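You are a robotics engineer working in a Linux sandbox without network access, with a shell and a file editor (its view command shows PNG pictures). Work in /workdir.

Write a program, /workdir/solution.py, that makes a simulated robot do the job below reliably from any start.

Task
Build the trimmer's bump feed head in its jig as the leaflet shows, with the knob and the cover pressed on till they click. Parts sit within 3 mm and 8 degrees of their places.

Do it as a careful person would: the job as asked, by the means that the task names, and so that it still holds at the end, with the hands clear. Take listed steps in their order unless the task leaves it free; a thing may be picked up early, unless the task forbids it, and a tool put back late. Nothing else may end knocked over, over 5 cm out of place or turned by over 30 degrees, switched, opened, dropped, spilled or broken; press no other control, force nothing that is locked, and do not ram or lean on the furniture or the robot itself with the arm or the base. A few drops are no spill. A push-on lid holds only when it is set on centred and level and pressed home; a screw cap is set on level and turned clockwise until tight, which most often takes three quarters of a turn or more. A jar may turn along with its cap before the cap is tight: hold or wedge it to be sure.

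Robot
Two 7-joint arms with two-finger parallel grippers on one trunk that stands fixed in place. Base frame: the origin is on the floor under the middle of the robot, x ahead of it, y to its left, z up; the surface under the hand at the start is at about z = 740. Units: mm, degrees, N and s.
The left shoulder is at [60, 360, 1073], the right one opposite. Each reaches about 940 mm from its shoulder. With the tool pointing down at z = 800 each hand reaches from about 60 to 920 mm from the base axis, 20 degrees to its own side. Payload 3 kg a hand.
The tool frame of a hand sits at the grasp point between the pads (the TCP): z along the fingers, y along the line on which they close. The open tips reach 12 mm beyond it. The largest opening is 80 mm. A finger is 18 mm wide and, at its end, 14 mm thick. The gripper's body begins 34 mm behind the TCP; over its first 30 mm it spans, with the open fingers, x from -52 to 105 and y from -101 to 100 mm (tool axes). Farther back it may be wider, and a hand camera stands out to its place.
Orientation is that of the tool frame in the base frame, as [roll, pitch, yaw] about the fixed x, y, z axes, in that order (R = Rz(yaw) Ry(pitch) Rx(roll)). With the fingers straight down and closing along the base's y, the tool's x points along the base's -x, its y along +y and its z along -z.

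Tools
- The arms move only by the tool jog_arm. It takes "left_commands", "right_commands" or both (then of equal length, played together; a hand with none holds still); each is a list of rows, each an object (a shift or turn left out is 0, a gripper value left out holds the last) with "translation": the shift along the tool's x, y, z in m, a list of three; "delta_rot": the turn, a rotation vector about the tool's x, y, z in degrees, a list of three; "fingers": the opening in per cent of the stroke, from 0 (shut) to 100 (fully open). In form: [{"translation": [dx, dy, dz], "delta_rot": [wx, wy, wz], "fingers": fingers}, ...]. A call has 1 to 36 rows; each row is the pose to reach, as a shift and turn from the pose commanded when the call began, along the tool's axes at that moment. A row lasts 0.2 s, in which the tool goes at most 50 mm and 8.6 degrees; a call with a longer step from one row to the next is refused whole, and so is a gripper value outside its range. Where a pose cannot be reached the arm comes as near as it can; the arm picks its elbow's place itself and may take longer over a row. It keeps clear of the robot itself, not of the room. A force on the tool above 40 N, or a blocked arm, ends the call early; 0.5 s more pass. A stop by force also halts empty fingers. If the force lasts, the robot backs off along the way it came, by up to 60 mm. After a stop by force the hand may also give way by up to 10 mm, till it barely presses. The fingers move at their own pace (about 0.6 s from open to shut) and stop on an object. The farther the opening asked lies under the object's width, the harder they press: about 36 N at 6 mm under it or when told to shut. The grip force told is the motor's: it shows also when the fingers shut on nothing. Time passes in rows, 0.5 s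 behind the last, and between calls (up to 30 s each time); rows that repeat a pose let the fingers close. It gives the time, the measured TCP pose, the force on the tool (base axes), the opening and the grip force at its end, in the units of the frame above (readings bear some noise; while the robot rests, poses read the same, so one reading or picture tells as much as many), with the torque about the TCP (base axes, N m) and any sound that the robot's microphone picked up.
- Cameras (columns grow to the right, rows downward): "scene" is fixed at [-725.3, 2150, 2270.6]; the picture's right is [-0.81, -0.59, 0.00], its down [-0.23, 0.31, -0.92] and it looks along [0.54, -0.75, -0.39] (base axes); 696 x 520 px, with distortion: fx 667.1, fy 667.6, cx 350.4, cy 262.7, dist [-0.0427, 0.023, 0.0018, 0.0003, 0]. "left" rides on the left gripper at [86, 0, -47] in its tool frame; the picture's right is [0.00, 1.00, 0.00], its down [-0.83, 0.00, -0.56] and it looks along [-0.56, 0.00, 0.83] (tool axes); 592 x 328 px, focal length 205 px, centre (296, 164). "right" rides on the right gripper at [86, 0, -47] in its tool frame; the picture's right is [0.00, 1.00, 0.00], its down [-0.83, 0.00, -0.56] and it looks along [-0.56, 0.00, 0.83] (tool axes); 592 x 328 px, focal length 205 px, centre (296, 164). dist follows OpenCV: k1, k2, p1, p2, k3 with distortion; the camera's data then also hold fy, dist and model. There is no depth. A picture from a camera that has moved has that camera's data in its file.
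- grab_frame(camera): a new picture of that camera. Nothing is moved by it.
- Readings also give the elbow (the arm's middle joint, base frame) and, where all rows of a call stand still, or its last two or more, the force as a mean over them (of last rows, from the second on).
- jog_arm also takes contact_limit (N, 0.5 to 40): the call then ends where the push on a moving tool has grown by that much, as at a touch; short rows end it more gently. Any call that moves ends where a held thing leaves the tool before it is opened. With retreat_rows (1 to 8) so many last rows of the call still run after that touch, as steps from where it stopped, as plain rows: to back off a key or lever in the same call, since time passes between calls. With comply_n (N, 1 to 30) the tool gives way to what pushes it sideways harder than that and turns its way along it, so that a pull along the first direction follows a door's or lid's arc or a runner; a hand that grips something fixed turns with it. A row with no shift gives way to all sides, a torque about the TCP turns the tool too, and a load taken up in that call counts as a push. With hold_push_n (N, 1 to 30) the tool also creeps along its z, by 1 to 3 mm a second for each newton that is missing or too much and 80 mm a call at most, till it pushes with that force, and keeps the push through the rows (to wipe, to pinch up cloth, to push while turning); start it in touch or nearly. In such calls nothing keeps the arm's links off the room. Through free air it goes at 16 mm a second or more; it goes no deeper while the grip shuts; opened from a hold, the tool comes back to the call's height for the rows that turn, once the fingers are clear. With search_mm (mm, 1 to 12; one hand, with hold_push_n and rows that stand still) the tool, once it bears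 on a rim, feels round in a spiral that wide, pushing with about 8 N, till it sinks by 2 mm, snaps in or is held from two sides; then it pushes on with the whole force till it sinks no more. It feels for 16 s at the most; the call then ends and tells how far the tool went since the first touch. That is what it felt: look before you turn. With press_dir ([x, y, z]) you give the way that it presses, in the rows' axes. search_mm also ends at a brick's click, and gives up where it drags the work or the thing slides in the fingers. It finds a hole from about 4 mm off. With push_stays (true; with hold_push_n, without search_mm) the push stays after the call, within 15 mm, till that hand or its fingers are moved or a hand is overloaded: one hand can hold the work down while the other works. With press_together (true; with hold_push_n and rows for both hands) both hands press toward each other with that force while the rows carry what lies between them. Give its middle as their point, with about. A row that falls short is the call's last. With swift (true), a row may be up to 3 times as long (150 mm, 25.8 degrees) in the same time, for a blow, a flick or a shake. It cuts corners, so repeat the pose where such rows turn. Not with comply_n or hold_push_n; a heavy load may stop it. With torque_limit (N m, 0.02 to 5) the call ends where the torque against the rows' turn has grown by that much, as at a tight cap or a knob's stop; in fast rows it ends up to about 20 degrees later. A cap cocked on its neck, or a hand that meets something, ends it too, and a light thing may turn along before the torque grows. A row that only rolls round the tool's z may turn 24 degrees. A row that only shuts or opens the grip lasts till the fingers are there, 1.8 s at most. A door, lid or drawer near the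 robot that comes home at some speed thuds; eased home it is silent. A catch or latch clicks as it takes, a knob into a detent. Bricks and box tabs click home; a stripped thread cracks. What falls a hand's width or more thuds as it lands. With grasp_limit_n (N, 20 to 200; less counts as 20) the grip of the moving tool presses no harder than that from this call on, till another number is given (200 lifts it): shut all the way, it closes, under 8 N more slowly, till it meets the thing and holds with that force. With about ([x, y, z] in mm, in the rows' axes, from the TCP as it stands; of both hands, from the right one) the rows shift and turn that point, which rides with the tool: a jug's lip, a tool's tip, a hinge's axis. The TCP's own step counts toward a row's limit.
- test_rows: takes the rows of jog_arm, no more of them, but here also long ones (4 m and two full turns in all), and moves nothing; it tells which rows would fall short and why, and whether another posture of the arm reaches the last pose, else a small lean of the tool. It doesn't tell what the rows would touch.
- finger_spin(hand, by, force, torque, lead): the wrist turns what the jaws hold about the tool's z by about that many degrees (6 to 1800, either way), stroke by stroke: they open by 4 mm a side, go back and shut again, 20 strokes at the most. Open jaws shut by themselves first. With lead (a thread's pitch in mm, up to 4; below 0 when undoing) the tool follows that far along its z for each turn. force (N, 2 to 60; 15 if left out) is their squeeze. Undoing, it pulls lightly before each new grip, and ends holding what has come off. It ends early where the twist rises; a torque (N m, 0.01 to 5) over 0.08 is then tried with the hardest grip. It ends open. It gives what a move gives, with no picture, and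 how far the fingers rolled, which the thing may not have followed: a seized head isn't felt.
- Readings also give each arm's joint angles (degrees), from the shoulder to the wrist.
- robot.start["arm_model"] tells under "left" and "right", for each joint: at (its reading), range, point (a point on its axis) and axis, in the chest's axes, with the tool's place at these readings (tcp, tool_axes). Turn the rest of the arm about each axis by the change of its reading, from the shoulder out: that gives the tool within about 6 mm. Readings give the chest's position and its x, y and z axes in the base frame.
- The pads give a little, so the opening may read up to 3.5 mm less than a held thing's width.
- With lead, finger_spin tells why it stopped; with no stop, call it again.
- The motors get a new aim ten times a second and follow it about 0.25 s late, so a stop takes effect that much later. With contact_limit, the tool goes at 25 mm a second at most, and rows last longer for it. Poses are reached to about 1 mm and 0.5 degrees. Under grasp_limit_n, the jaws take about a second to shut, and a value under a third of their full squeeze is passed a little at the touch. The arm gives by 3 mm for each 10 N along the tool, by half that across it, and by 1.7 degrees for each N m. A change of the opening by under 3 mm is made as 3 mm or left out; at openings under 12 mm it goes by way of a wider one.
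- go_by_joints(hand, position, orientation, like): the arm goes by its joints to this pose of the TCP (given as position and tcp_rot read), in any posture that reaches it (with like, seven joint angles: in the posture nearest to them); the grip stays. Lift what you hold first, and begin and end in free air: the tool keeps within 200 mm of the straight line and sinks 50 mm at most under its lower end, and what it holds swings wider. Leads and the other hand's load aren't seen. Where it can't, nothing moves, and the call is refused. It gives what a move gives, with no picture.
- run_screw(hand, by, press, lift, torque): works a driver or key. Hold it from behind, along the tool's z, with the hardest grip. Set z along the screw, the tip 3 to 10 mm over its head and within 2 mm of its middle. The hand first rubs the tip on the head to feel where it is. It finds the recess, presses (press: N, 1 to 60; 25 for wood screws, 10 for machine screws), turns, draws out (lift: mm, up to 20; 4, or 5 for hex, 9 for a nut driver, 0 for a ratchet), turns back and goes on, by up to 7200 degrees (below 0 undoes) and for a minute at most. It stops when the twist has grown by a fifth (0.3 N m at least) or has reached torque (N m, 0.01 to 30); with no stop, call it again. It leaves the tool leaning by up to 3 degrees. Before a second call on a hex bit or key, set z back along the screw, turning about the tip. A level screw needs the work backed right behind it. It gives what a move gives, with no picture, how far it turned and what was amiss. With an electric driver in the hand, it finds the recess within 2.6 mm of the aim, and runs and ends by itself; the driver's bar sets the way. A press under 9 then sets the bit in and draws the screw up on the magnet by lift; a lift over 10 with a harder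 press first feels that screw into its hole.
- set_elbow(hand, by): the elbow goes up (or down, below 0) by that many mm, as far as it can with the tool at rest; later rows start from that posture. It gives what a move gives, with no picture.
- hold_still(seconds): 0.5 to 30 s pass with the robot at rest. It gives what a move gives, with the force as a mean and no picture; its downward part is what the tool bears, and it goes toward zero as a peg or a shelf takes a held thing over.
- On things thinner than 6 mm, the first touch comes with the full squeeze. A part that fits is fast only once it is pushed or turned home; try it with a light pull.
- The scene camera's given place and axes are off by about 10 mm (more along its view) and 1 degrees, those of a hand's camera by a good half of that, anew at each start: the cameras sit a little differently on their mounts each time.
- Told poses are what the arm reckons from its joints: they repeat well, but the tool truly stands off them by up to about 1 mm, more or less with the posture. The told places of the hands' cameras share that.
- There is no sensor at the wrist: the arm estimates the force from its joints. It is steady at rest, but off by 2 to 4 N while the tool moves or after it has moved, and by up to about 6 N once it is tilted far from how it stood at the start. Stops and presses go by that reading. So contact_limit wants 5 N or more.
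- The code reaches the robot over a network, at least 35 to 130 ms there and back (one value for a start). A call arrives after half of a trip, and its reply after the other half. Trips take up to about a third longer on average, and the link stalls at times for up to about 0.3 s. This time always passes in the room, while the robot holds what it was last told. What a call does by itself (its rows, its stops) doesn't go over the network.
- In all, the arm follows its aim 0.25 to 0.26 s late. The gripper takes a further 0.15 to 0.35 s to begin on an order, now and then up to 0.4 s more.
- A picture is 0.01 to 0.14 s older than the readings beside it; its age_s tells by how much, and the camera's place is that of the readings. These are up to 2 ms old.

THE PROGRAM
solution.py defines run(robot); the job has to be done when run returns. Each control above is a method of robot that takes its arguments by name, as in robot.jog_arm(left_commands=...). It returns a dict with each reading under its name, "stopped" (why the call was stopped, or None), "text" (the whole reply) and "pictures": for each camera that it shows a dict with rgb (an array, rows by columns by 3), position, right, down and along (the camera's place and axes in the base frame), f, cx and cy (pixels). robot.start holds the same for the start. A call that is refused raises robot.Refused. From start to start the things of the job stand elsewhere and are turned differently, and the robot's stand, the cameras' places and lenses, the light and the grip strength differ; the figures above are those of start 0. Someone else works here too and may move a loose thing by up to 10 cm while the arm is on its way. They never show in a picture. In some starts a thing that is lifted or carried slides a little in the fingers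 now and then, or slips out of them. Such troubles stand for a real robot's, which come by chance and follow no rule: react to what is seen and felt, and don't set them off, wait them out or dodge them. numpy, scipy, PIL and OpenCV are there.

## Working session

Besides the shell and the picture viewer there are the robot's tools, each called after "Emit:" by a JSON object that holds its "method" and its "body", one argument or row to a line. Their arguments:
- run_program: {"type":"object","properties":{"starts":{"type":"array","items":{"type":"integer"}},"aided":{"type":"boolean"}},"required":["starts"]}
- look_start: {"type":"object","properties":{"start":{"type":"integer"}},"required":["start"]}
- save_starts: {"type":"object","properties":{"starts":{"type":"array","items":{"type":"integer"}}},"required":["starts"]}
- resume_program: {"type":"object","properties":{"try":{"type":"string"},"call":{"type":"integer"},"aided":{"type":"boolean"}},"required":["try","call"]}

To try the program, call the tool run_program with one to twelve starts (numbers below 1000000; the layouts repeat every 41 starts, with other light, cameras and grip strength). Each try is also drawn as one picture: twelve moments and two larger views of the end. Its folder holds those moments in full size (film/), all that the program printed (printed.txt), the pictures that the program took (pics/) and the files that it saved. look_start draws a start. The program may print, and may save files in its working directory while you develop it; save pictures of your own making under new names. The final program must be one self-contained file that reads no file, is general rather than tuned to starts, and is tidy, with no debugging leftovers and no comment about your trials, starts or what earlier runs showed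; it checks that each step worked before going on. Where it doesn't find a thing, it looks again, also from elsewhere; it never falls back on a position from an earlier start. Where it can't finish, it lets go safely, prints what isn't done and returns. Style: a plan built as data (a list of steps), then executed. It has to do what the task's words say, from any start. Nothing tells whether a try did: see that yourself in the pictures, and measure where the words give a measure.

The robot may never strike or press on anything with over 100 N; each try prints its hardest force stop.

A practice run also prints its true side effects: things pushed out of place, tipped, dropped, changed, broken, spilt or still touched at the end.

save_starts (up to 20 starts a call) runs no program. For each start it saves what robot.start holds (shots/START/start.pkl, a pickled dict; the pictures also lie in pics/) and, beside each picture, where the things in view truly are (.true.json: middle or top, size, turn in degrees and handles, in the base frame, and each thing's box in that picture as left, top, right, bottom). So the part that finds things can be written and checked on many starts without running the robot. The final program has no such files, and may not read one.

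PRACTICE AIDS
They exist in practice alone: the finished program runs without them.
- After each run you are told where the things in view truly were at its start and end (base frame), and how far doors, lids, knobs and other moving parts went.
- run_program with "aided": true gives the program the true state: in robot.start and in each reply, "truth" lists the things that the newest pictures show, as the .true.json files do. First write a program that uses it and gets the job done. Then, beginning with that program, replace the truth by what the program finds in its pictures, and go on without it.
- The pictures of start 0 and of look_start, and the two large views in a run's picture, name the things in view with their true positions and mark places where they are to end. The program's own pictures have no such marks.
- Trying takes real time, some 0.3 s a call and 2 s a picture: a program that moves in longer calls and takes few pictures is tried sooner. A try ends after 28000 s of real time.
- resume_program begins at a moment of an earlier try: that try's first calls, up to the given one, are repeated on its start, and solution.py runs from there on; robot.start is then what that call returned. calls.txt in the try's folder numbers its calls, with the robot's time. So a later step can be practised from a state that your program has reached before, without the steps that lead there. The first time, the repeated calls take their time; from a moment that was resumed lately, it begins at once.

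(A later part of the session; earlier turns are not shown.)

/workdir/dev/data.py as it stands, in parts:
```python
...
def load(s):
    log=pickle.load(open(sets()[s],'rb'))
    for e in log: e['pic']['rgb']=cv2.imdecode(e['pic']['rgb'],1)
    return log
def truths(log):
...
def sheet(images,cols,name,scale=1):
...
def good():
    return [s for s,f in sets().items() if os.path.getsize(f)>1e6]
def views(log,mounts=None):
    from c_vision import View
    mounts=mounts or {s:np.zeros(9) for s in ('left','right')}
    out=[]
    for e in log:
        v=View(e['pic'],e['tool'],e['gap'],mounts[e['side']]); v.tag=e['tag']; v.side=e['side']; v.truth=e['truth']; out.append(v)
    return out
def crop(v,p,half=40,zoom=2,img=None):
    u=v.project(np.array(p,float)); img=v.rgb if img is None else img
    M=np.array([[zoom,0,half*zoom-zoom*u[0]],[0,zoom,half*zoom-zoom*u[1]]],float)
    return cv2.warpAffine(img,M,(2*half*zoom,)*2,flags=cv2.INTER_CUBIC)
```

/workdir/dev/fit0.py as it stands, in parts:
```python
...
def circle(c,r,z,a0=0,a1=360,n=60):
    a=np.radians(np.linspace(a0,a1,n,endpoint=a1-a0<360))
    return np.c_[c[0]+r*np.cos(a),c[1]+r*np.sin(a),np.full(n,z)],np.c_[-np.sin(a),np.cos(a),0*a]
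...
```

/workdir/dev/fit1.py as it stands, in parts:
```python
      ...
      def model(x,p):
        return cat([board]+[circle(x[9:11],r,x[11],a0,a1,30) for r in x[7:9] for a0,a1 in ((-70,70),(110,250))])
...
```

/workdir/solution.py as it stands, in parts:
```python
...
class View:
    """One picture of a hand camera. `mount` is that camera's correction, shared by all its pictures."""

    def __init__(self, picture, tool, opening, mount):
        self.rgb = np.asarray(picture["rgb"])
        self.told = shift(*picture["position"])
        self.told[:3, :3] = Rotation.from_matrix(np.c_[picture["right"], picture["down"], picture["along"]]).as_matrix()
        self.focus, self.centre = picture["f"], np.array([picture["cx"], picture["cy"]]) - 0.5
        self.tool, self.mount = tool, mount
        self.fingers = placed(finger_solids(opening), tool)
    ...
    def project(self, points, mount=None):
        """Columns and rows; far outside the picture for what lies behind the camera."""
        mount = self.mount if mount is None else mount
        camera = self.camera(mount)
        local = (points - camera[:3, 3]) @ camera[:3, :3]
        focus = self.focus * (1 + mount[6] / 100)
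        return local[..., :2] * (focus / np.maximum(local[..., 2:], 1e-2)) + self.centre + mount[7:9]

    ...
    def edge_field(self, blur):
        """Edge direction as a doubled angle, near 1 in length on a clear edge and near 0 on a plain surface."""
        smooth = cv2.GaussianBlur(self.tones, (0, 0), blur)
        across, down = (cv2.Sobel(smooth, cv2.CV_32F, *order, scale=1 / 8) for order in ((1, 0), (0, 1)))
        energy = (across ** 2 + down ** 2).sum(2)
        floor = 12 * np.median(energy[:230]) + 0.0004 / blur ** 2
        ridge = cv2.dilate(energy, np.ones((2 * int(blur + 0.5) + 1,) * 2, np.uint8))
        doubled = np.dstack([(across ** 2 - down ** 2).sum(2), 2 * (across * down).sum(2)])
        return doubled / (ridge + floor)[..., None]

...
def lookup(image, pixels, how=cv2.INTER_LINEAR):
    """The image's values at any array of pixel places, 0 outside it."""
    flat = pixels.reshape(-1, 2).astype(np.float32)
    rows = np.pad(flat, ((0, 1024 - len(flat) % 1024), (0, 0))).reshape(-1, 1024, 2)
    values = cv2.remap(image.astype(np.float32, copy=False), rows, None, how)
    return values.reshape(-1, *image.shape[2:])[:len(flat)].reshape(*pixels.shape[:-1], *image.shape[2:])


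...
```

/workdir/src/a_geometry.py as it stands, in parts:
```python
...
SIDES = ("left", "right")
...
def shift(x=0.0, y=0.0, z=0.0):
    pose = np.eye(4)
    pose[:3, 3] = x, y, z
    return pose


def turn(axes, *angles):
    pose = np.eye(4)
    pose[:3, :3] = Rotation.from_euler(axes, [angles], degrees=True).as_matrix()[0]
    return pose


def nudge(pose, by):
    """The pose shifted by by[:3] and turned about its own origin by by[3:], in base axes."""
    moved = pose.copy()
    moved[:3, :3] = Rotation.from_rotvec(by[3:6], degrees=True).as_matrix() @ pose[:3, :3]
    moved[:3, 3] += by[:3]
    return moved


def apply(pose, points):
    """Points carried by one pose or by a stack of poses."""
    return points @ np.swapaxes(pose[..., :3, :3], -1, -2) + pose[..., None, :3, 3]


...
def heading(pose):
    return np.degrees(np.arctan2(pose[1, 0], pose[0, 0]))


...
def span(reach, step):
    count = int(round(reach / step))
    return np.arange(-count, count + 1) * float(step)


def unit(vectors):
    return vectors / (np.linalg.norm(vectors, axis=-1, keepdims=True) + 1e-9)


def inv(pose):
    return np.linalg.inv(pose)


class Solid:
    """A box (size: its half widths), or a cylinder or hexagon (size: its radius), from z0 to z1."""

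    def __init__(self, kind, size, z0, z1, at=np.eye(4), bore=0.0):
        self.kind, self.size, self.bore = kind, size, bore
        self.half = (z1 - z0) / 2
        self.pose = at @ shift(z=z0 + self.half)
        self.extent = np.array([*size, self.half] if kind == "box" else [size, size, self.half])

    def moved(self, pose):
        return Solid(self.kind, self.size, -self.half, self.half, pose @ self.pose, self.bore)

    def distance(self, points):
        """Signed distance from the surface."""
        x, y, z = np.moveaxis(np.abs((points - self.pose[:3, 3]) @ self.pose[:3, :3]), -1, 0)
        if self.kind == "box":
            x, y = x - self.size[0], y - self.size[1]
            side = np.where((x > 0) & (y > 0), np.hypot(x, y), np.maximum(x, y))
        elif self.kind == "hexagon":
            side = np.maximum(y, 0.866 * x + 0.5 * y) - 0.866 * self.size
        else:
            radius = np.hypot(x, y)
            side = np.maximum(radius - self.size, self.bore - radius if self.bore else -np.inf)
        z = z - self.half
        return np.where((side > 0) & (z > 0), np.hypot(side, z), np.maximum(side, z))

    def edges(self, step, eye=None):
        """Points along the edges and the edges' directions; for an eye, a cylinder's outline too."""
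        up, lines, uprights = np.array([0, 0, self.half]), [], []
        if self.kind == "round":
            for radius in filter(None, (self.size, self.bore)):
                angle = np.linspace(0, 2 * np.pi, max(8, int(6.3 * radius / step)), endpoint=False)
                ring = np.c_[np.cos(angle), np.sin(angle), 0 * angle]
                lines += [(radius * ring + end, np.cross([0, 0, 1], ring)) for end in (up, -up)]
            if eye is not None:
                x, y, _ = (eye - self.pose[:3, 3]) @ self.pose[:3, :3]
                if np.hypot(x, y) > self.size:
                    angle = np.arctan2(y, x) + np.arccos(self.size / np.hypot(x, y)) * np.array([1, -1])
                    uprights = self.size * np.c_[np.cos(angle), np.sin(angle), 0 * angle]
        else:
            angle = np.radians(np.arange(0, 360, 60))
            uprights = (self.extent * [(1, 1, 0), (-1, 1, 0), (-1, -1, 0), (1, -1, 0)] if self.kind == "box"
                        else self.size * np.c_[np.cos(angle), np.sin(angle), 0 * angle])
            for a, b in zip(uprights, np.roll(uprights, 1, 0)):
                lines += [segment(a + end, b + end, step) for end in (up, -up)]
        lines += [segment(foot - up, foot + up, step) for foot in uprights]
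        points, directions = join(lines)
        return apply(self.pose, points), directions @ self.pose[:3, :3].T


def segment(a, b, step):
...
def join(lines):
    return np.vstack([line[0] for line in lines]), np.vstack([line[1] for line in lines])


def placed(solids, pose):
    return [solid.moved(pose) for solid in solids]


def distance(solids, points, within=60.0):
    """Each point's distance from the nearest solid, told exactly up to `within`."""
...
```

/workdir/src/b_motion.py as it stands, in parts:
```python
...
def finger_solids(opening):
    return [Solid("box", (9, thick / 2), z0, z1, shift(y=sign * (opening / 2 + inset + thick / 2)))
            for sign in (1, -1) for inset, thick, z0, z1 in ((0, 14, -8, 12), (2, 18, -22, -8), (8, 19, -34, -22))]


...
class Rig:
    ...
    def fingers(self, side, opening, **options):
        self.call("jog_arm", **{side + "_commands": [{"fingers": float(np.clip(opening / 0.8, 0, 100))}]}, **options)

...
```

```bash
cd /workdir/dev; cat fit0.py cal6.py ortho.py
```

```text
import sys; sys.path.insert(0,'/workdir/dev')
from ortho import *
from scipy.spatial.transform import Rotation as Rot
from scipy.optimize import least_squares
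def corrected(pic,c,mode='cam'):
    t,R=pic['tcp']
    C=np.c_[pic['right'],pic['down'],pic['along']]; pos=pic['position']
    if mode=='tcp':
        a=np.radians(34.23); C=R@np.c_[[0,1,0],[-np.cos(a),0,-np.sin(a)],[-np.sin(a),0,np.cos(a)]]; pos=t+R@[86.2,0,-48]
    C=C@Rot.from_rotvec(c[3:6],degrees=True).as_matrix()
    q=dict(pic); q.update(position=pos+R@c[:3],right=C[:,0],down=C[:,1],along=C[:,2])
    if len(c)>6: q['f']=pic['f']*(1+c[6]/100)
    return q
def circle(c,r,z,a0=0,a1=360,n=60):
    a=np.radians(np.linspace(a0,a1,n,endpoint=a1-a0<360))
    return np.c_[c[0]+r*np.cos(a),c[1]+r*np.sin(a),np.full(n,z)],np.c_[-np.sin(a),np.cos(a),0*a]
def seg(a,b,n=20):
    a,b=np.array(a,float),np.array(b,float); s=(np.arange(n)+.5)/n
    return a+s[:,None]*(b-a),np.tile((b-a)/np.linalg.norm(b-a),(n,1))
def cat(l): return np.vstack([x[0] for x in l]),np.vstack([x[1] for x in l])
def measure(pic,P,T,reach):
    uv=proj(pic,P); d=proj(pic,P+0.1*T)-uv; d/=np.linalg.norm(d,axis=1)[:,None]; n=np.c_[-d[:,1],d[:,0]]
    s=np.arange(-reach-1,reach+1.01,0.25)
    im=np.asarray(pic['rgb']).astype(np.float32); prof=0
    for k in (-1,0,1):
        q=(uv[:,None]+s[None,:,None]*n[:,None]+k*d[:,None]-0.5).astype(np.float32)
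        prof=prof+cv2.remap(im,q[...,0],q[...,1],cv2.INTER_CUBIC)/3
    g=np.linalg.norm(prof[:,4:]-prof[:,:-4],axis=2); ss=s[2:-2]
    w=g*np.exp(-0.5*(ss/(reach*0.8))**2); i=np.clip(w.argmax(1),3,len(ss)-4); r=np.arange(len(P))
    win=i[:,None]+np.arange(-3,4); gw=g[r[:,None],win]; gw=np.maximum(gw-0.5*gw.max(1,keepdims=True),0)+1e-9
    off=(gw*ss[win]).sum(1)/gw.sum(1)
    ok=(g[r,i]>6)&(uv[:,0]>4)&(uv[:,0]<588)&(uv[:,1]>4)&(uv[:,1]<232)&((P-pic['position'])@pic['along']>20)
    return uv+off[:,None]*n,n,ok
def fit(pics,model,x0,cam,prior=None,reaches=(10,6,4,3,2,2,1.5)):
    x=np.array(x0,float)
    for re in reaches:
        ms=[measure(cam(p,x),*model(x,p),re) for p in pics]
        def res(x):
            r=[((proj(cam(p,x),model(x,p)[0])-m)*n).sum(1)[ok] for p,(m,n,ok) in zip(pics,ms)]
            if prior: r.append(prior(x))
            return np.concatenate(r)
        o=least_squares(res,x,loss='cauchy',f_scale=max(re/6,0.25)); x=o.x
    print('n',len(o.fun),'median',np.median(abs(o.fun)).round(3))
    return x
def draw(pic,P,s=3,box=None):
    im=cv2.resize(np.ascontiguousarray(np.asarray(pic['rgb'])[:,:,::-1]),None,fx=s,fy=s,interpolation=cv2.INTER_CUBIC)
    for u in proj(pic,P): 
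        if abs(u).max()<2000: cv2.circle(im,tuple(int(v) for v in u*s),1,(0,255,0),-1)
    if box: im=im[int(box[1]*s):int(box[3]*s),int(box[0]*s):int(box[2]*s)]
    return im
if __name__=='__main__':
  d='006_start0'
  board=cat([seg([815,-260,754],[815,220,754],60),seg([615,-260,754],[615,220,754],60),seg([615,220,754],[815,220,754],30),seg([615,-260,754],[815,-260,754],30)])
  def model(x,p):
    return cat([board]+[circle(x[9:11],r,x[11],a0,a1,30) for r in x[7:9] for a0,a1 in ((-70,70),(110,250))])
  for names in (['hous0','hous1','hous2','hous3','hold0','hold1','eye0','eye2','eye3','eye4','spring0','spring3'],['hous_r0','hous_r1','cover0','cover1','cover2','knob0','knob2','bolt0','bolt2']):
    pics=[load(d,n) for n in names]
    for mode in ('cam','tcp'):
        x=fit(pics,model,[0]*7+[45,42,695,-20,798],lambda p,x:corrected(p,x[:7],mode),reaches=(14,10,8,6,4,3,2,2,1.5),prior=lambda x:(x[7:]-[45,42,695,-20,798])*0.3)
        print(mode,np.round(x,2))
        np.save(f'/tmp/cal_{names[0]}_{mode}.npy',x)
    cv2.imwrite(f'/tmp/{names[0]}.png',np.hstack([draw(corrected(p,x[:7],mode),model(x,p)[0],2,(130,0,460,260)) for p in pics[:2]]))
from fit0 import *
np.set_printoptions(suppress=True,linewidth=200)
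L=['hous0','hous1','hous2','hous3','hold0','hold1','eye0','eye2','eye3','eye4','spring0','spring3'];Rr=['hous_r0','hous_r1','cover0','cover1','cover2','knob0','knob2','bolt0','bolt2']
def get(n):
    names=L if (n in L or n[:3] in('eye','spr','spo')) else Rr
    x=np.load(f'/tmp/cal1_{names[0]}_cam.npy'); q=corrected(load('006_start0',n),x[:7]); q['cx']+=x[13]; q['cy']+=x[14]
    if n in names: i=names.index(n); q['position']=q['position']+x[15+3*i:18+3*i]
    return q
import pickle,cv2,numpy as np
def load(d,n): return pickle.load(open(f'/workdir/runs/{d}/v_{n}.pkl','rb'))
def proj(pic,P):
    q=np.asarray(P,float)-pic['position']; z=q@pic['along']
    a,b=(q@pic["right"])/z,(q@pic["down"])/z; k=1+pic.get("k1",0)*np.minimum(a*a+b*b,4)
    return np.stack([pic["cx"]+pic["f"]*a*k,pic["cy"]+pic["f"]*b*k],-1)
def ortho(pic,o,u,v,ur,vr,s,grid=10,label=''):
    """resample on plane o+a*u+b*v; image right = a, image down = b"""
    a=np.arange(ur[0],ur[1],1/s); b=np.arange(vr[0],vr[1],1/s)
    A,B=np.meshgrid(a,b); P=np.array(o)+A[...,None]*np.array(u)+B[...,None]*np.array(v)
    uv=proj(pic,P).astype(np.float32)-0.5
    im=cv2.remap(np.ascontiguousarray(np.asarray(pic['rgb'])[:,:,::-1]),uv[...,0],uv[...,1],cv2.INTER_CUBIC)
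    ov=im.copy()
    if grid:
      for g in np.arange(np.ceil(ur[0]/grid)*grid,ur[1],grid):
        x=int(round((g-ur[0])*s)); cv2.line(ov,(x,0),(x,im.shape[0]),(255,255,0),1); cv2.putText(im,f'{g:g}',(x+1,10),0,0.35,(0,0,255),1); cv2.putText(ov,f'{g:g}',(x+1,10),0,0.35,(0,0,255),1)
      for g in np.arange(np.ceil(vr[0]/grid)*grid,vr[1],grid):
        y=int(round((g-vr[0])*s)); cv2.line(ov,(0,y),(im.shape[1],y),(255,255,0),1); cv2.putText(im,f'{g:g}',(1,y-1),0,0.35,(0,0,255),1); cv2.putText(ov,f'{g:g}',(1,y-1),0,0.35,(0,0,255),1)
    im=cv2.addWeighted(im,0.7,ov,0.3,0)
    cv2.putText(im,label,(25,28),0,0.5,(0,255,255),1)
    return im
```

```bash
cd /workdir; python3 - <<'EOF'
p='src/a_geometry.py'; s=open(p).read()
s=s.replace('''    """A box (size: its half widths), or a cylinder or hexagon (size: its radius), from z0 to z1."""

    def __init__(self, kind, size, z0, z1, at=np.eye(4), bore=0.0):
        self.kind, self.size, self.bore = kind, size, bore
''','''    """A box (size: its half widths), or a cylinder or hexagon (size: its radius), from z0 to z1.

    A cylinder may be bored, and slit so far to both sides of its y axis.
    """

    def __init__(self, kind, size, z0, z1, at=np.eye(4), bore=0.0, slit=0.0):
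        self.kind, self.size, self.bore, self.slit = kind, size, bore, slit
''')
s=s.replace("pose @ self.pose, self.bore)","pose @ self.pose, self.bore, self.slit)")
s=s.replace('''            side = np.maximum(radius - self.size, self.bore - radius if self.bore else -np.inf)
''','''            side = np.maximum(radius - self.size, self.bore - radius if self.bore else -np.inf)
            side = np.maximum(side, self.slit - x if self.slit else -np.inf)
''')
s=s.replace('''        points, directions = join(lines)
        return apply(self.pose, points), directions @ self.pose[:3, :3].T
''','''        points, directions = join(lines)
        kept = np.abs(points[:, 0]) >= self.slit
        return apply(self.pose, points[kept]), directions[kept] @ self.pose[:3, :3].T
''')
open(p,'w').write(s)
EOF
cat > src/c_vision.py <<'EOF'
from b_motion import *  # DEV


# ---------------------------------------------------------------- pictures

class View:
    """One picture of a hand camera. `mount` is that camera's correction, shared by all its pictures."""

    def __init__(self, picture, tool, opening, mount):
        self.rgb = np.asarray(picture["rgb"], np.float32)
        self.told = shift(*picture["position"])
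        self.told[:3, :3] = Rotation.from_matrix(np.c_[picture["right"], picture["down"], picture["along"]]).as_matrix()
        self.focus, self.centre = picture["f"], np.array([picture["cx"], picture["cy"]]) - 0.5
        self.tool, self.mount = tool, mount
        self.fingers = placed(finger_solids(opening), tool)
        self.fields = {}

    def camera(self, mount=None):
        return self.told @ nudge(np.eye(4), self.mount if mount is None else mount)

    def eye(self):
        return self.camera()[:3, 3]

    def pixel(self, point):
        """The width of a pixel at that point."""
        return max((point - self.eye()) @ self.told[:3, 2], 30) / self.focus

    def project(self, points, mount=None):
        """Columns and rows; far outside the picture for what lies behind the camera."""
        mount = self.mount if mount is None else mount
        camera = self.camera(mount)
        local = (points - camera[:3, 3]) @ camera[:3, :3]
        focus = self.focus * (1 + mount[6] / 100)
        return local[..., :2] * (focus / np.maximum(local[..., 2:], 1e-2)) + self.centre + mount[7:9]

    def covered(self, solids, grow):
        """The pixels that the solids or the fingers take up."""
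        mask = np.zeros(self.rgb.shape[:2], np.uint8)
        for solid in [*solids, *self.fingers]:
            pixels = self.project(solid.edges(max(solid.extent.max() / 12, 1))[0])
            pixels = pixels[np.abs(pixels).max(1) < 4000]
            if len(pixels) > 2:
                cv2.fillConvexPoly(mask, cv2.convexHull(np.round(pixels).astype(np.int32)), 1)
        return cv2.dilate(mask, cv2.getStructuringElement(cv2.MORPH_ELLIPSE, (2 * grow + 1,) * 2)) > 0

    def tint(self, *weights):
        """How far each pixel's colour leans to this mix of red, green and blue, whatever its brightness."""
        smooth = cv2.GaussianBlur(self.rgb, (0, 0), 0.8)
        return smooth @ np.float32(weights) / (smooth.mean(2) + 15)

    def edge_field(self, blur):
        """Edge direction as a doubled angle, near 1 in length on a clear edge and near 0 on a plain surface."""
        if blur not in self.fields:
            smooth = np.log(cv2.GaussianBlur(self.rgb, (0, 0), blur) + 30)
            across, down = (cv2.Sobel(smooth, cv2.CV_32F, *order, scale=1 / 8) for order in ((1, 0), (0, 1)))
            energy = (across ** 2 + down ** 2).sum(2)
            floor = 6 * np.percentile(energy, 30) + 0.0004 / blur ** 2
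            ridge = cv2.dilate(energy, np.ones((2 * int(blur + 0.5) + 1,) * 2, np.uint8))
            doubled = np.dstack([(across ** 2 - down ** 2).sum(2), 2 * (across * down).sum(2)])
            self.fields[blur] = doubled / (ridge + floor)[..., None]
        return self.fields[blur]

    def shows(self, points, solids):
        """Which points are in the picture, and not behind the solids or the fingers."""
        pixels = self.project(points)
        seen = np.all((pixels > 3) & (pixels < np.array(self.rgb.shape[1::-1]) - 4), 1)
        seen &= lookup(self.covered([], 3), pixels) == 0
        rays = unit(self.eye() - points[seen])[:, None] * np.geomspace(0.7, 120, 26)[:, None]
        seen[seen] = distance(solids, points[seen, None] + rays, 0.0).min(1) > -0.15
        return seen

    def outline(self, solids, spacing, others=()):
        """Points, so many pixels apart, on the edges that this view shows, and the edges' normals in the picture."""
        points, directions = join([solid.edges(spacing * self.pixel(solid.pose[:3, 3]), self.eye()) for solid in solids])
        seen = self.shows(points, [*solids, *others])
        points, directions = points[seen], directions[seen]
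        along = self.project(points + 0.1 * directions) - self.project(points)
        kept = np.linalg.norm(along, axis=1) * self.pixel(solids[0].pose[:3, 3]) > 0.02
        return points[kept], unit(along[kept])[:, ::-1] * [-1, 1]

    def agreement(self, points, normals, blur):
        """From -1 to 1: how well the picture's edges at the points lie across the normals."""
        doubled = np.c_[normals[:, 0] ** 2 - normals[:, 1] ** 2, 2 * normals[:, 0] * normals[:, 1]]
        return (lookup(self.edge_field(blur), self.project(points)) * doubled).sum(-1)

    def nearest_edges(self, points, normals, reach):
        """For each point the pixel of the best edge along its normal, and from 0 to 1 how clear that edge is."""
        pixels, steps = self.project(points), span(reach + 1.5, 0.25)
        lines = pixels[:, None] + steps[:, None] * normals[:, None]
        profile = sum(lookup(self.rgb, lines + aside * normals[:, None, ::-1] * [1, -1], cv2.INTER_CUBIC)
                      for aside in (-1, 0, 1)) / 3
        slope = np.linalg.norm(profile[:, 4:] - profile[:, :-4], axis=2) / (profile.mean((1, 2))[:, None] + 30)
        steps, rows = steps[2:-2], np.arange(len(points))[:, None]
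        summit = ndimage.maximum_filter1d(slope, 5) == slope
        summit[:, :3] = summit[:, -3:] = False
        merit = summit * np.sqrt(slope) * np.exp(-0.5 * (steps / (0.7 * reach)) ** 2)
        window = np.clip(merit.argmax(1), 3, len(steps) - 4)[:, None] + np.arange(-3, 4)
        crest = slope[rows, window]
        weights = crest - crest.min(1, keepdims=True) + 1e-9
        offsets = (weights * steps[window]).sum(1) / weights.sum(1)
        clearness = summit.any(1) * crest[:, 3] ** 2 / (crest[:, 3] ** 2 + 0.08 ** 2)
        return pixels + offsets[:, None] * normals, clearness


def lookup(image, pixels, how=cv2.INTER_LINEAR):
    """The image's values at any array of pixel places, 0 outside it."""
    flat = pixels.reshape(-1, 2).astype(np.float32)
    rows = np.pad(flat, ((0, 1024 - len(flat) % 1024), (0, 0))).reshape(-1, 1024, 2)
    values = cv2.remap(image.astype(np.float32, copy=False), rows, None, how)
    return values.reshape(-1, *image.shape[2:])[:len(flat)].reshape(pixels.shape[:-1] + image.shape[2:])


def top_map(views, images, weights, cells):
    """The views' images laid on the cells and averaged, and the weight that each cell got."""
    total = count = 0
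    for view, image, weight in zip(views, images, weights):
        pixels = view.project(cells)
        total, count = total + lookup(image * weight, pixels), count + lookup(weight, pixels)
    return total / np.maximum(count, 1e-3), count


# ---------------------------------------------------------------- fitting models to pictures

FLAT, RAISED, TILTING, ANY_WAY = (0, 1, 5), (0, 1, 2, 5), (0, 1, 2, 3, 4), range(6)
MOUNT_DOUBT = np.array([4, 4, 4, 0.6, 0.6, 0.6, 0.3, 1, 1])


def score(views, model, pose, others=(), blur=1.0):
    """The mean agreement of the pictures with the model's edges."""
    votes = np.concatenate([view.agreement(*view.outline(placed(model, pose), 2.5, others), blur) for view in views])
    return votes.sum() / (len(votes) + 20)


def scan(views, model, poses, offsets, others=(), blur=1.5):
    """Tries each pose at each offset; gives for each pose the best score and place, the best first."""
    results = []
    for pose in poses:
        total, count = np.zeros(len(offsets)), 20
        for view in views:
            points, normals = view.outline(placed(model, pose), 2.5 * blur, others)
            total += view.agreement(points + offsets[:, None], normals, blur).sum(1)
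            count += len(points)
        results.append((total.max() / count, shift(*offsets[total.argmax()]) @ pose))
    return sorted(results, key=lambda result: -result[0])


def fit(views, model, pose, free, reaches=(3, 2, 1.5), others=(), mount=None):
    """Moves the model in its free ways till its edges lie on the pictures'; corrects a camera's mount as well."""
    free = [*free, *range(6, 6 if mount is None else 15)]
    for reach in reaches:
        matches = []
        for view in views:
            points, normals = view.outline(placed(model, pose), 3, others)
            if len(points):
                matches.append((view, apply(inv(pose), points), normals, *view.nearest_edges(points, normals, reach)))
        if not matches:
            break

        def misses(change):
            return np.concatenate([((view.project(apply(nudge(pose, change), local), view.mount + change[6:]) - found)
                                    * normals).sum(1) for view, local, normals, found, _ in matches])

        missed, clearness = misses(np.zeros(15)), np.concatenate([match[-1] for match in matches])
        rates = np.array([(misses(0.01 * axis) - missed) / 0.01 for axis in np.eye(15)[free]])
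        stiffness = np.r_[np.full(6, 0.05), 10 / MOUNT_DOUBT ** 2][free]
        held = np.r_[np.zeros(6), np.zeros(9) if mount is None else mount][free]
        change = np.zeros(15)
        for softness in np.geomspace(reach, max(reach / 4, 0.5), 8):
            weighted = rates * clearness / (1 + ((missed + change[free] @ rates) / softness) ** 2)
            change[free] = -np.linalg.solve(weighted @ rates.T + np.diag(stiffness), weighted @ missed + stiffness * held)
        pose = nudge(pose, change)
        if mount is not None:
            mount += change[6:]
    return pose
EOF
cat > src/d_models.py <<'EOF'
from c_vision import *  # DEV


# ---------------------------------------------------------------- the kit

# The kit's frame: its origin is on the table under the housing, x points to the leaflet.
BOARD = [Solid("box", (100, 240), 0, 14, shift(20))]
FIXTURES = [Solid("round", 40, 14, 32, shift(50, -180)), Solid("round", 22, 32, 36, shift(50, -180)),
            Solid("round", 18, 14, 18, shift(-35, -105)), Solid("round", 9, 14, 36, shift(-40, 85)),
            Solid("round", 9, 14, 22, shift(50, 90)), Solid("round", 11, 14, 22, shift(55, 180)),
            Solid("box", (12, 7), 14, 17, shift(-45, 140)), Solid("box", (12, 7), 14, 17, shift(-45, 190))]
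HOUSING = [Solid("round", 46, 28, 58.6, bore=43, slit=13), Solid("round", 46, 28, 30.5),
           Solid("round", 9.5, 30.5, 40, bore=7.2),
           *(Solid("box", (3.3, 1.5), 30.5, 58.6, shift(x, y)) for x in (-9.7, 9.7) for y in (-44, 44)),
           *(Solid("box", (2, 1.25), 42, 57, shift(x, y)) for x in (-47.5, 47.5) for y in (-11.75, 11.75))]
EOF
cat > dev/t_kit.py <<'EOF'
from data import *
from d_models import *
def draw(v,solids,p=None,half=60,zoom=4,others=(),sp=2):
    u0=v.project(np.array(p,float)); im=np.clip(crop(v,p,half,zoom),0,255).astype(np.uint8)
    for u in v.project(v.outline(solids,sp,others)[0]):
        q=(u-u0+half)*zoom; cv2.circle(im,(int(q[0]*4),int(q[1]*4)),3,(0,255,0),-1,cv2.LINE_AA,2)
    return im
def true_kit(T): H=T['housing']; return shift(*H['centre'][:2],740)@turn('z',H['yaw']+90)
def calibrated(s,show=False):
    log=load(s); T=truths(log); V=views(log); kit=true_kit(T)
    for side in SIDES:
        vs=[v for v in V if v.side==side and v.tag in('over','survey','housing')]
        t=time.time()
        k=fit(vs,BOARD+HOUSING[:1],kit,FLAT,(10,8,6,4),mount=vs[0].mount)
        k=fit(vs,BOARD+HOUSING,k,FLAT,(3,2,1.5),mount=vs[0].mount)
        if show: print(s,side,np.round(vs[0].mount,2),'kit',(k-kit)[:2,3].round(2),round(heading(inv(kit)@k),2),'score',round(score(vs,BOARD,k),2),round(score(vs,HOUSING,k),2),round(time.time()-t,1))
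    return V,T,kit
if __name__=='__main__':
    np.set_printoptions(precision=2)
    for s in sorted(good()): V,T,kit=calibrated(s,True)
EOF
cd dev; python3 t_kit.py
```

```text
123 left [-0.3   2.19 -5.58  0.02  0.2  -0.19 -0.01  0.1  -0.39] kit [0.16 1.05] 0.0 score 0.7 0.42 1.5
123 right [-1.47  1.48 -6.1  -0.12 -0.33  0.44 -0.02  0.52 -0.02] kit [-0.6  -0.17] 0.0 score 0.71 0.43 1.4
124 left [-3.1   3.9   2.42 -0.03  0.26  0.27 -0.01 -0.09  0.08] kit [-0.87  1.01] 0.0 score 0.66 0.43 1.3
124 right [ 2.95 -5.89  2.12 -0.29 -0.27  0.34  0.17 -0.11 -0.22] kit [ 0.04 -0.4 ] 0.09 score 0.67 0.41 1.4
125 left [-2.33  2.14 -2.76 -0.15  0.42 -0.11 -0.08 -0.04 -0.24] kit [ 1.09 -0.99] -0.01 score 0.67 0.41 1.3
125 right [-0.33 -1.33  7.86  0.52 -0.02  0.28  0.06  0.08 -0.02] kit [0.05 0.55] -0.04 score 0.69 0.43 1.4
127 left [-0.29 -1.45  5.83  0.07 -0.1  -0.17  0.05  0.04 -0.12] kit [0.37 1.74] 0.03 score 0.66 0.42 1.5
127 right [-0.99  4.45 -2.71 -0.17 -0.45 -0.44  0.14  0.17 -0.23] kit [-0.69 -0.65] -0.09 score 0.62 0.4 1.3
128 left [-2.94  3.99 -8.3   0.4   0.4   0.15 -0.09 -0.02 -0.47] kit [ 0.32 -1.09] 0.04 score 0.7 0.44 1.4
128 right [-2.19  2.43 12.46  0.09  0.2  -0.1   0.1   0.05 -0.02] kit [0.08 0.75] 0.0 score 0.69 0.42 1.4
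130 left [ 2.52 -2.32 -2.24  0.12 -0.04 -0.22 -0.06  0.06 -0.27] kit [ 1.41 -0.18] 0.02 score 0.62 0.4 1.3
130 right [-2.66  1.07 -5.6  -0.03  0.01  0.05  0.01  0.07  0.08] kit [-0.19  0.55] 0.03 score 0.66 0.4 1.3
131 left [-3.49 -3.02  0.84 -0.87  0.41 -0.11 -0.13  0.36 -0.7 ] kit [-0.9  -0.79] -0.11 score 0.59 0.43 1.4
131 right [  3.78   4.13 -10.21   0.1   -0.26   0.    -0.04  -0.44  -0.33] kit [ 0.45 -0.95] -0.16 score 0.59 0.42 1.3
132 left [-1.99  2.8  -2.95 -0.3   0.01 -0.51 -0.1   0.32 -0.37] kit [0.02 1.53] 0.04 score 0.66 0.43 1.4
132 right [  2.87  -2.15 -11.23   0.48   0.13   0.24  -0.03  -0.64  -0.16] kit [-1.93  0.05] 0.07 score 0.64 0.42 1.3
133 left [-2.89  1.91  0.91  0.26 -0.25 -0.09 -0.01  0.1   0.25] kit [-0.4  -1.38] 0.02 score 0.65 0.4 1.3
133 right [ -1.77  -1.43 -11.59   0.04  -0.93   0.07  -0.05   0.03  -0.03] kit [-0.13  0.48] -0.02 score 0.7 0.42 1.4
134 left [-0.39  1.99 17.13 -0.28  0.1  -0.27  0.1   0.09  0.1 ] kit [0.1  0.36] -0.05 score 0.67 0.42 1.5
134 right [-1.31 -4.78  0.34  0.27 -0.7   0.08 -0.07  0.09  0.02] kit [-0.39 -0.32] -0.0 score 0.64 0.42 1.4
135 left [ 5.47  1.02 -0.01  0.17 -1.05  0.07 -0.04  0.01  0.01] kit [ 0.79 -0.15] 0.03 score 0.67 0.43 1.4
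135 right [ -3.16   2.58 -16.61  -0.15   0.86   0.6   -0.14  -0.22  -0.02] kit [-0.7  -0.15] -0.0 score 0.66 0.4 1.4
138 left [ 2.46  9.93 -8.53  0.27 -0.33 -0.27  0.1   0.1   0.07] kit [ 0.48 -1.  ] -0.06 score 0.67 0.41 1.4
138 right [-3.99 -2.47  1.17  0.13 -0.56 -0.48  0.12  0.42  0.17] kit [0.58 0.67] 0.03 score 0.69 0.41 1.4
141 left [-1.31 -3.98  7.22 -0.22 -0.16 -0.87  0.01  0.57  0.25] kit [2.62 0.24] 0.06 score 0.63 0.44 1.4
141 right [ 1.74 -0.02 12.63  0.31 -0.6   0.22  0.1  -0.13  0.06] kit [0.11 0.64] -0.0 score 0.66 0.42 1.3
142 left [-1.58 -3.39 -7.23 -0.21  0.16 -0.23  0.04 -0.43 -0.24] kit [-0.93 -0.45] -0.03 score 0.62 0.41 1.4
142 right [-1.35  4.34 -2.56 -0.2  -0.45 -0.13  0.04  0.22 -0.34] kit [ 0.76 -1.84] -0.08 score 0.63 0.42 1.4
143 left [-1.44  0.62  1.87 -0.11 -0.75 -0.14  0.07 -0.26  0.33] kit [ 0.49 -1.72] -0.01 score 0.64 0.41 1.3
143 right [-5.33 -3.87  5.29  0.47  0.33 -0.46  0.08 -0.13  0.18] kit [0.4  0.65] 0.01 score 0.63 0.42 1.3
144 left [-1.68  3.86 -3.37  0.58 -0.1  -0.11 -0.02 -0.32 -0.17] kit [-0.48  1.62] 0.06 score 0.67 0.44 1.2
144 right [ 0.71  2.17  3.06 -0.15 -0.25  0.11 -0.05 -0.34 -0.21] kit [-0.52 -1.36] -0.04 score 0.65 0.45 1.4
148 left [-7.1   1.72 -5.52  0.02  0.39 -0.66 -0.03  0.05 -0.52] kit [-1.73  1.24] 0.07 score 0.67 0.42 1.4
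148 right [ 4.5   0.45  6.14 -0.33 -0.06  0.58  0.07  0.22  0.02] kit [ 0.55 -0.87] -0.03 score 0.67 0.43 1.3
151 left [-6.54 -4.08  4.32  0.05  0.28 -0.43 -0.04  0.   -0.11] kit [0.81 1.32] 0.01 score 0.69 0.44 1.4
151 right [ 3.16  0.29  6.73 -0.55 -0.04  0.34  0.14  0.16 -0.21] kit [-0.42 -0.29] -0.01 score 0.63 0.43 1.3
153 left [ 2.62  3.48 -8.13  0.29 -0.06  0.37 -0.12  0.04  0.02] kit [0.03 0.92] -0.01 score 0.67 0.42 1.3
153 right [-1.48 -0.6   7.82  0.07  0.48 -0.18 -0.05  0.06  0.29] kit [ 0.26 -1.82] -0.1 score 0.65 0.43 1.3
156 left [-0.23  2.16 -8.42  0.26 -0.3  -0.48 -0.05 -0.23 -0.4 ] kit [ 0.92 -1.28] 0.05 score 0.68 0.4 1.3
156 right [-4.37 -2.05 -3.05 -0.04 -0.32  0.35 -0.08  0.09 -0.01] kit [-0.56 -0.32] -0.09 score 0.61 0.41 1.3
157 left [-2.28  3.15 17.5   0.33 -0.39 -0.48  0.22  0.26  0.03] kit [0.53 1.92] -0.02 score 0.65 0.44 1.5
157 right [-1.45  3.89 -5.05  0.07  0.44 -0.66 -0.03  0.03  0.02] kit [-0.22 -0.44] -0.04 score 0.65 0.41 1.3
161 left [  5.55   5.37 -12.29  -0.09  -0.16  -0.12  -0.15  -0.31  -0.49] kit [-0.7   0.65] -0.02 score 0.69 0.44 1.4
161 right [-1.75 -0.09 -6.77  0.09  0.22  0.2  -0.15 -0.37 -0.04] kit [-0.38 -1.36] -0.08 score 0.68 0.43 1.4
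```

```bash
cd /workdir/dev; cat > t_kit2.py <<'EOF'
from t_kit import *
import c_vision
np.set_printoptions(precision=2)
for name,doubt,free in (('9',[4,4,9,.6,.6,.6,.3,1,1],FLAT),('6',[4,4,9,.6,.6,.6,1e-3,1e-3,1e-3],FLAT),('6z',[4,4,9,.6,.6,.6,1e-3,1e-3,1e-3],RAISED),('9z',[4,4,9,.6,.6,.6,.3,1,1],RAISED)):
    c_vision.MOUNT_DOUBT=np.array(doubt); sc=[]; K=[]; S=[]
    for s in sorted(good())[:14]:
        log=load(s); T=truths(log); V=views(log); kit=true_kit(T)
        for side in SIDES:
            vs=[v for v in V if v.side==side and v.tag in('over','survey','housing')]
            k=fit(vs,BOARD+HOUSING[:1],kit,FLAT,(12,10,8,6,4),mount=vs[0].mount)
            k=fit(vs,BOARD+HOUSING,k,free,(3,2,1.5),mount=vs[0].mount)
            K.append((k-kit)[:3,3]); S.append(score(vs,BOARD,k))
            for v in vs:
                if v.tag=='housing': sc.append((fit([v],HOUSING,k,FLAT,(2,1.5))-k)[:2,3])
    print(name,'scatter',np.std(sc,0),np.abs(sc).max(0),'kit mean',np.mean(K,0),'sd',np.std(K,0),np.mean(S).round(3))
EOF
python3 t_kit2.py
```

```text
9 scatter [0.16 0.17] [0.48 0.47] kit mean [ 0.06 -0.03  0.  ] sd [0.85 0.86 0.  ] 0.658
6 scatter [0.16 0.17] [0.49 0.47] kit mean [ 0.06 -0.03  0.  ] sd [0.85 0.86 0.  ] 0.657
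6z scatter [0.16 0.18] [0.54 0.52] kit mean [ 0.03 -0.01  0.54] sd [0.84 0.85 0.53] 0.66
9z scatter [0.16 0.18] [0.53 0.53] kit mean [ 0.02 -0.01  0.55] sd [0.84 0.86 0.53] 0.661
```

```bash
cd /workdir; python3 - <<'EOF'
p='src/c_vision.py'; s=open(p).read()
s=s.replace('''        mount = self.mount if mount is None else mount
        camera = self.camera(mount)
        local = (points - camera[:3, 3]) @ camera[:3, :3]
        focus = self.focus * (1 + mount[6] / 100)
        return local[..., :2] * (focus / np.maximum(local[..., 2:], 1e-2)) + self.centre + mount[7:9]
''','''        camera = self.camera(mount)
        local = (points - camera[:3, 3]) @ camera[:3, :3]
        return local[..., :2] * (self.focus / np.maximum(local[..., 2:], 1e-2)) + self.centre
''')
s=s.replace("MOUNT_DOUBT = np.array([4, 4, 4, 0.6, 0.6, 0.6, 0.3, 1, 1])","MOUNT_DOUBT = np.array([4, 4, 9, 0.6, 0.6, 0.6])")
s=s.replace("else 15)]","else 12)]").replace("np.zeros(15)","np.zeros(12)").replace("np.eye(15)","np.eye(12)").replace("np.zeros(9) if mount","np.zeros(6) if mount")
open(p,'w').write(s)
EOF
cd dev; sed -i 's/np.zeros(9)/np.zeros(6)/' data.py; cat >> data.py <<'EOF'
def cal(s,redo=False):
    """views with fitted mounts, truths, kit pose for each side"""
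    import d_models as m
    log=load(s); T=truths(log); V=views(log); H=T['housing']; kit=m.shift(*H['centre'][:2],740)@m.turn('z',H['yaw']+90)
    f=f'/tmp/cal_{s}.pkl'
    if redo or not os.path.exists(f):
        out={}
        for side in m.SIDES:
            vs=[v for v in V if v.side==side and v.tag in('over','survey','housing')]
            k=m.fit(vs,m.BOARD+m.HOUSING[:1],kit,m.FLAT,(12,10,8,6,4),mount=vs[0].mount)
            k=m.fit(vs,m.BOARD+m.HOUSING,k,m.RAISED,(3,2,1.5),mount=vs[0].mount)
            out[side]=(vs[0].mount.copy(),k)
        pickle.dump(out,open(f,'wb'))
    out=pickle.load(open(f,'rb'))
    for v in V: v.mount[:]=out[v.side][0]; v.kit=out[v.side][1]
    T['kit']=kit
    return V,T
def draw(v,solids,p,half=60,zoom=4,others=(),sp=2,dots=True):
    u0=v.project(np.array(p,float)); im=np.clip(crop(v,p,half,zoom),0,255).astype(np.uint8)
    if dots:
      for u in v.project(v.outline(solids,sp,others)[0]):
        q=(u-u0+half)*zoom; cv2.circle(im,(int(q[0]*4),int(q[1]*4)),3,(0,255,0),-1,cv2.LINE_AA,2)
    return im
EOF
python3 -c "
from data import *
from d_models import *
for s in good(): cal(s,True)
V,T=cal(128); ims=[]
vs=[v for v in V if v.tag=='housing']
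for v in vs[:3]+vs[4:7]:
    p=apply(v.kit,np.array([[0,0,42.]]))[0]
    ims+=[draw(v,[],p,75,3,dots=False),draw(v,placed(HOUSING,v.kit),p,75,3)]
sheet(ims,4,'a')
"
```

```text
(no output)
```

View /workdir/pics/a.png

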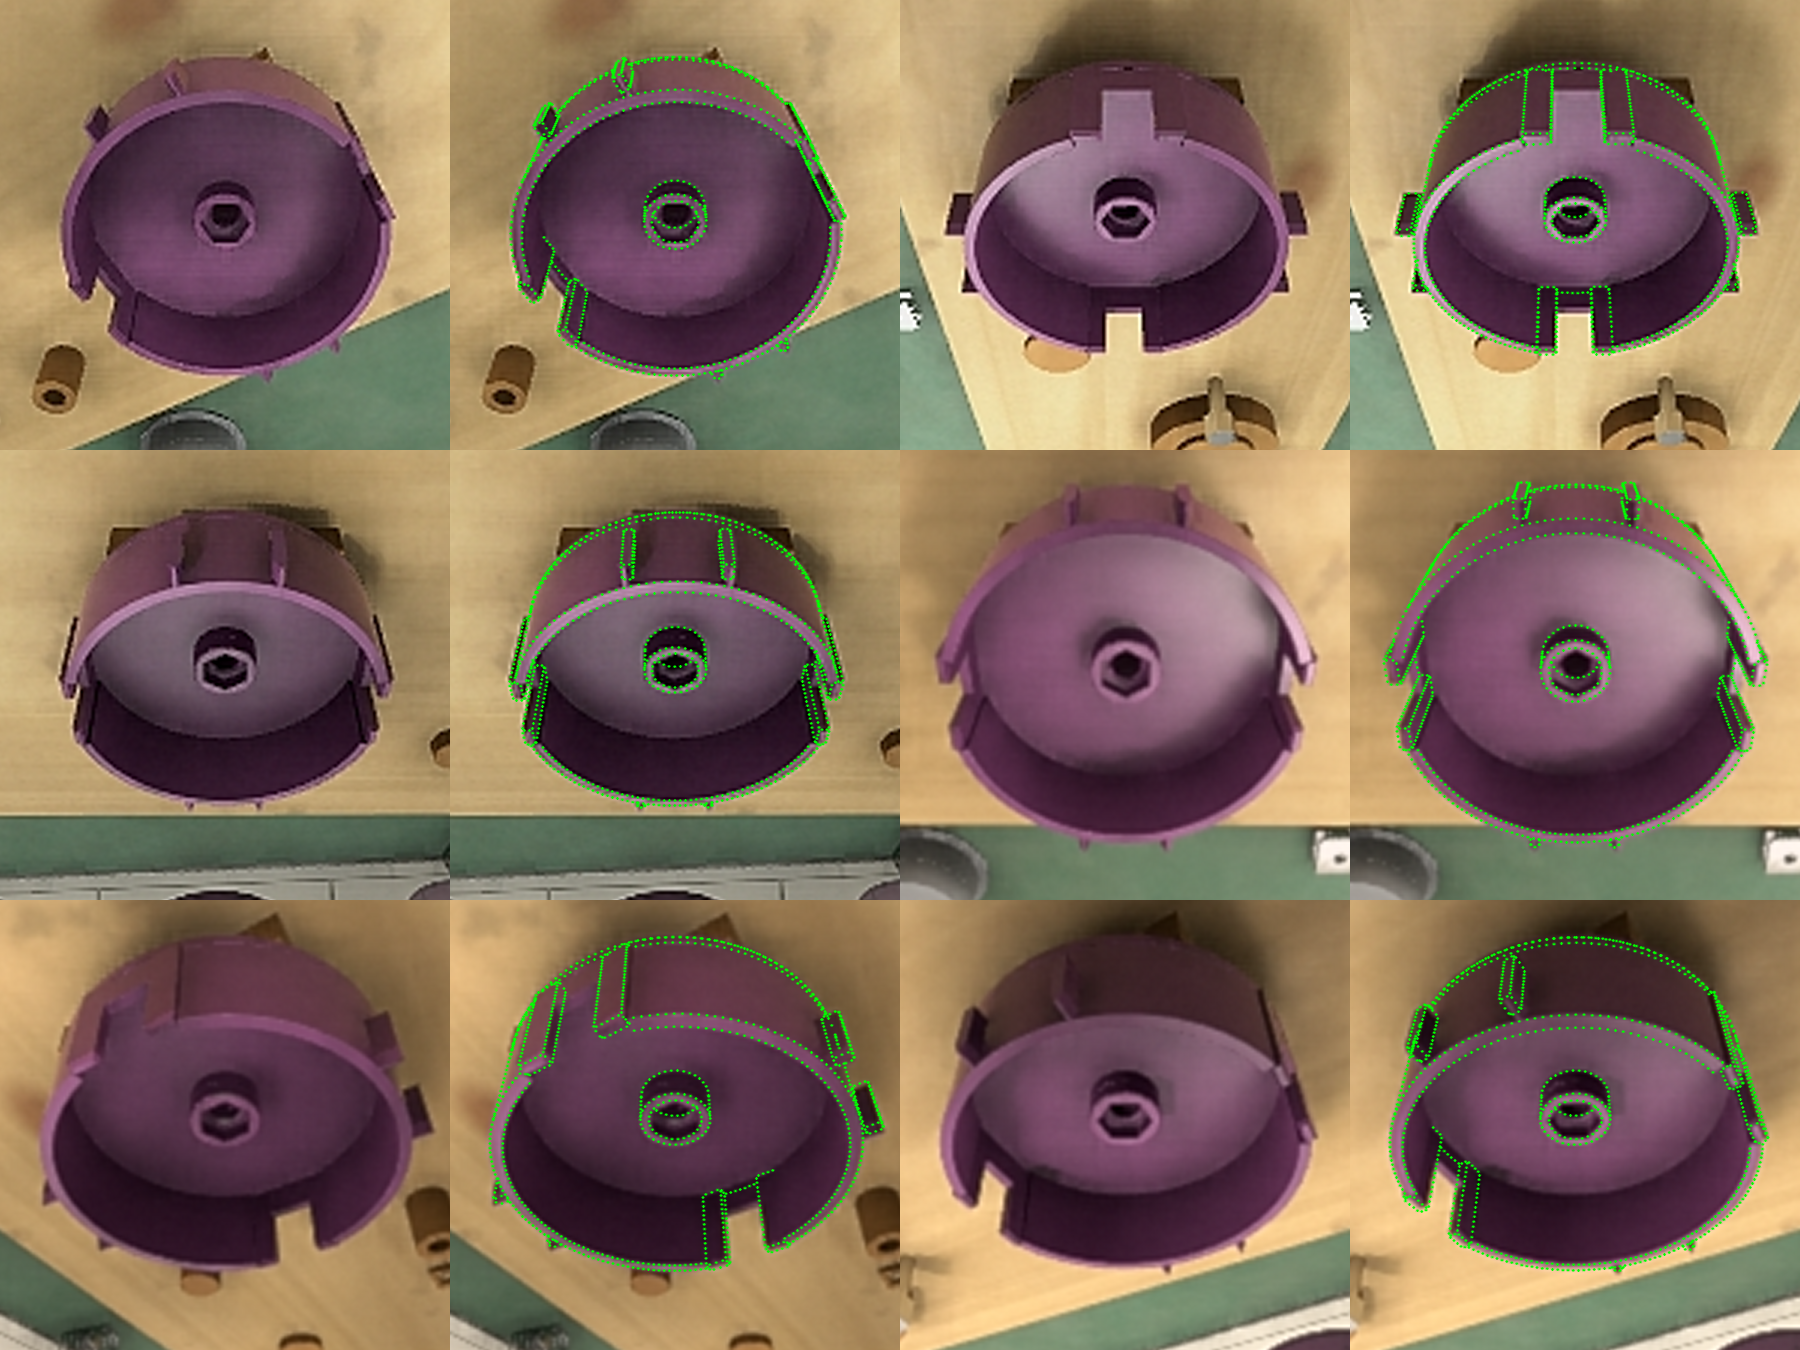

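```bash
cd /workdir/dev; cat > shape.py <<'EOF'
from data import *
from d_models import *
np.set_printoptions(precision=2)
def carry(local,a,b):
    """points in solid a's own frame -> the same points of solid b, in the model's frame"""
    p=local*b.extent/a.extent
    if a.bore:
        inner=np.hypot(*local[:,:2].T)<(a.bore+a.size)/2; p[inner,:2]=local[inner,:2]*b.bore/a.bore
    return apply(b.pose,p)
def fit_shape(make,x,cases,free,reaches=(2,1.5,1.5),prior=1.0):
    """cases: [views, pose, others]"""
    names=list(x); x=np.array([x[k] for k in names],float); mk=lambda x: make(**dict(zip(names,x)))
    for reach in reaches:
        A=np.eye(len(x))*prior; b=np.zeros(len(x)); model=mk(x); alts=[mk(x+0.01*e) for e in np.eye(len(x))]; res=[]
        for case in cases:
            vs,pose,others=case
            if free: case[1]=pose=fit(vs,model,pose,free,(reach,1.5),others)
            world=placed(model,pose); J=[]; P=[]; R=[]; W=[]
            for v in vs:
                for i,s in enumerate(world):
                    pts,n=v.outline([s],2,[*world,*others])
                    if not len(pts): continue
                    found,clear=v.nearest_edges(pts,n,reach); local=apply(inv(s.pose),pts)
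                    f=lambda m,pose=pose:((v.project(apply(pose,carry(local,model[i],m[i])))-found)*n).sum(1)
                    r=f(model); R.append(r); W.append(clear/(1+(r/0.6)**2))
                    J.append(np.array([(f(m)-r)/0.01 for m in alts]).T)
                    P.append(np.array([(f(model,nudge(pose,0.01*np.eye(6)[k]))-r)/0.01 for k in free]).T.reshape(len(r),-1))
            if not R: continue
            J,P,R,W=np.vstack(J),np.vstack(P),np.concatenate(R),np.concatenate(W)
            if free: J=J-P@np.linalg.solve(P.T@(P*W[:,None])+0.05*np.eye(P.shape[1]),P.T@(J*W[:,None]))
            A+=J.T@(J*W[:,None]); b+=J.T@(W*R); res.append(R)
        x=x-np.linalg.solve(A,b)
    print(', '.join(f'{k}={v:.2f}' for k,v in zip(names,x)),'| med',np.median(np.abs(np.concatenate(res))).round(2),'score',np.mean([score(c[0],mk(x),c[1],c[2]) for c in cases]).round(3))
    return mk(x)
EOF
cat > s_kit.py <<'EOF'
from shape import *
D={s:cal(s) for s in sorted(good())[:10]}
cases=lambda tags:[[[v for v in V if v.side==side and v.tag in tags],[v for v in V if v.side==side][0].kit,[]] for V,T in D.values() for side in SIDES]
def housing(R,r,top,bottom,floor,boss,bosstop,slot,pw,py,pt,ptop,sill,rx,ry,rt,r0,r1):
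    return [Solid("round", R, bottom, top, bore=r, slit=13), Solid("round", r, bottom+1, floor), Solid("round", boss, floor, bosstop),
           *(Solid("box", ((pw-slot)/2, pt/2), bottom, ptop, shift(x*(pw+slot)/2, y*py)) for x in (-1, 1) for y in (-1, 1)),
           *(Solid("box", (slot, pt/2), bottom, sill, shift(0, y*py)) for y in (-1, 1)),
           *(Solid("box", ((rx-44)/2, rt/2), r0, r1, shift(x*(rx+44)/2, y*ry)) for x in (-1, 1) for y in (-1, 1))]
fit_shape(housing,dict(R=46,r=43,top=58.6,bottom=28,floor=30.5,boss=9.5,bosstop=40,slot=6.4,pw=13,py=44,pt=3,ptop=58.6,sill=40.5,rx=49.5,ry=11.75,rt=2.5,r0=42,r1=57),cases(('housing',)),(),(2,1.5,1.5,1.5))
fit_shape(lambda a,b,h,x,z0:[Solid('box',(a,b),z0,h,shift(x))],dict(a=100,b=240,h=14,x=20,z0=0),cases(('housing','survey')),())
# fixtures, as an averaged top map
ims=[]
for z in (14.,22.):
    xs,ys=np.arange(-85,125,0.3),np.arange(-245,245,0.3); cells=np.dstack([*np.meshgrid(xs,ys,indexing='ij'),np.full((len(xs),len(ys)),z)]); acc=0;n=0
    for s,(V,T) in D.items():
        for v in V:
            P=apply(v.kit,cells); ray=unit(v.eye()-P)
            w=lookup(~v.covered([],4),v.project(P))*np.maximum(ray[...,2],0)**40/np.linalg.norm(v.eye()-P,axis=2)**2*1e4
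            acc=acc+lookup(v.rgb/v.rgb.mean()*110,v.project(P))*w[...,None]; n=n+w[...,None]
    im=np.clip(acc/(n+1e-9),0,255).astype(np.uint8)
    for x in range(-80,121,20): cv2.putText(im,str(x),(0,int((x+85)/0.3)+4),0,0.4,(0,0,255)); im[int((x+85)/0.3),::6]=(0,0,255)
    for y in range(-240,241,20): cv2.putText(im,str(y),(int((y+245)/0.3)-10,10),0,0.4,(0,0,255)); im[::6,int((y+245)/0.3)]=(0,0,255)
    ims.append(im); break
sheet(ims,1,'a')
EOF
time python3 s_kit.py
```

```text
R=45.92, r=42.93, top=58.53, bottom=26.92, floor=31.01, boss=9.47, bosstop=40.29, slot=6.35, pw=13.58, py=44.07, pt=2.72, ptop=57.96, sill=40.46, rx=49.45, ry=12.16, rt=2.82, r0=42.88, r1=57.12 | med 0.25 score 0.488
a=99.97, b=239.98, h=14.11, x=20.00, z0=2.67 | med 0.16 score 0.674
real	1m32.889s
user	1m38.658s
sys	0m2.636s
```

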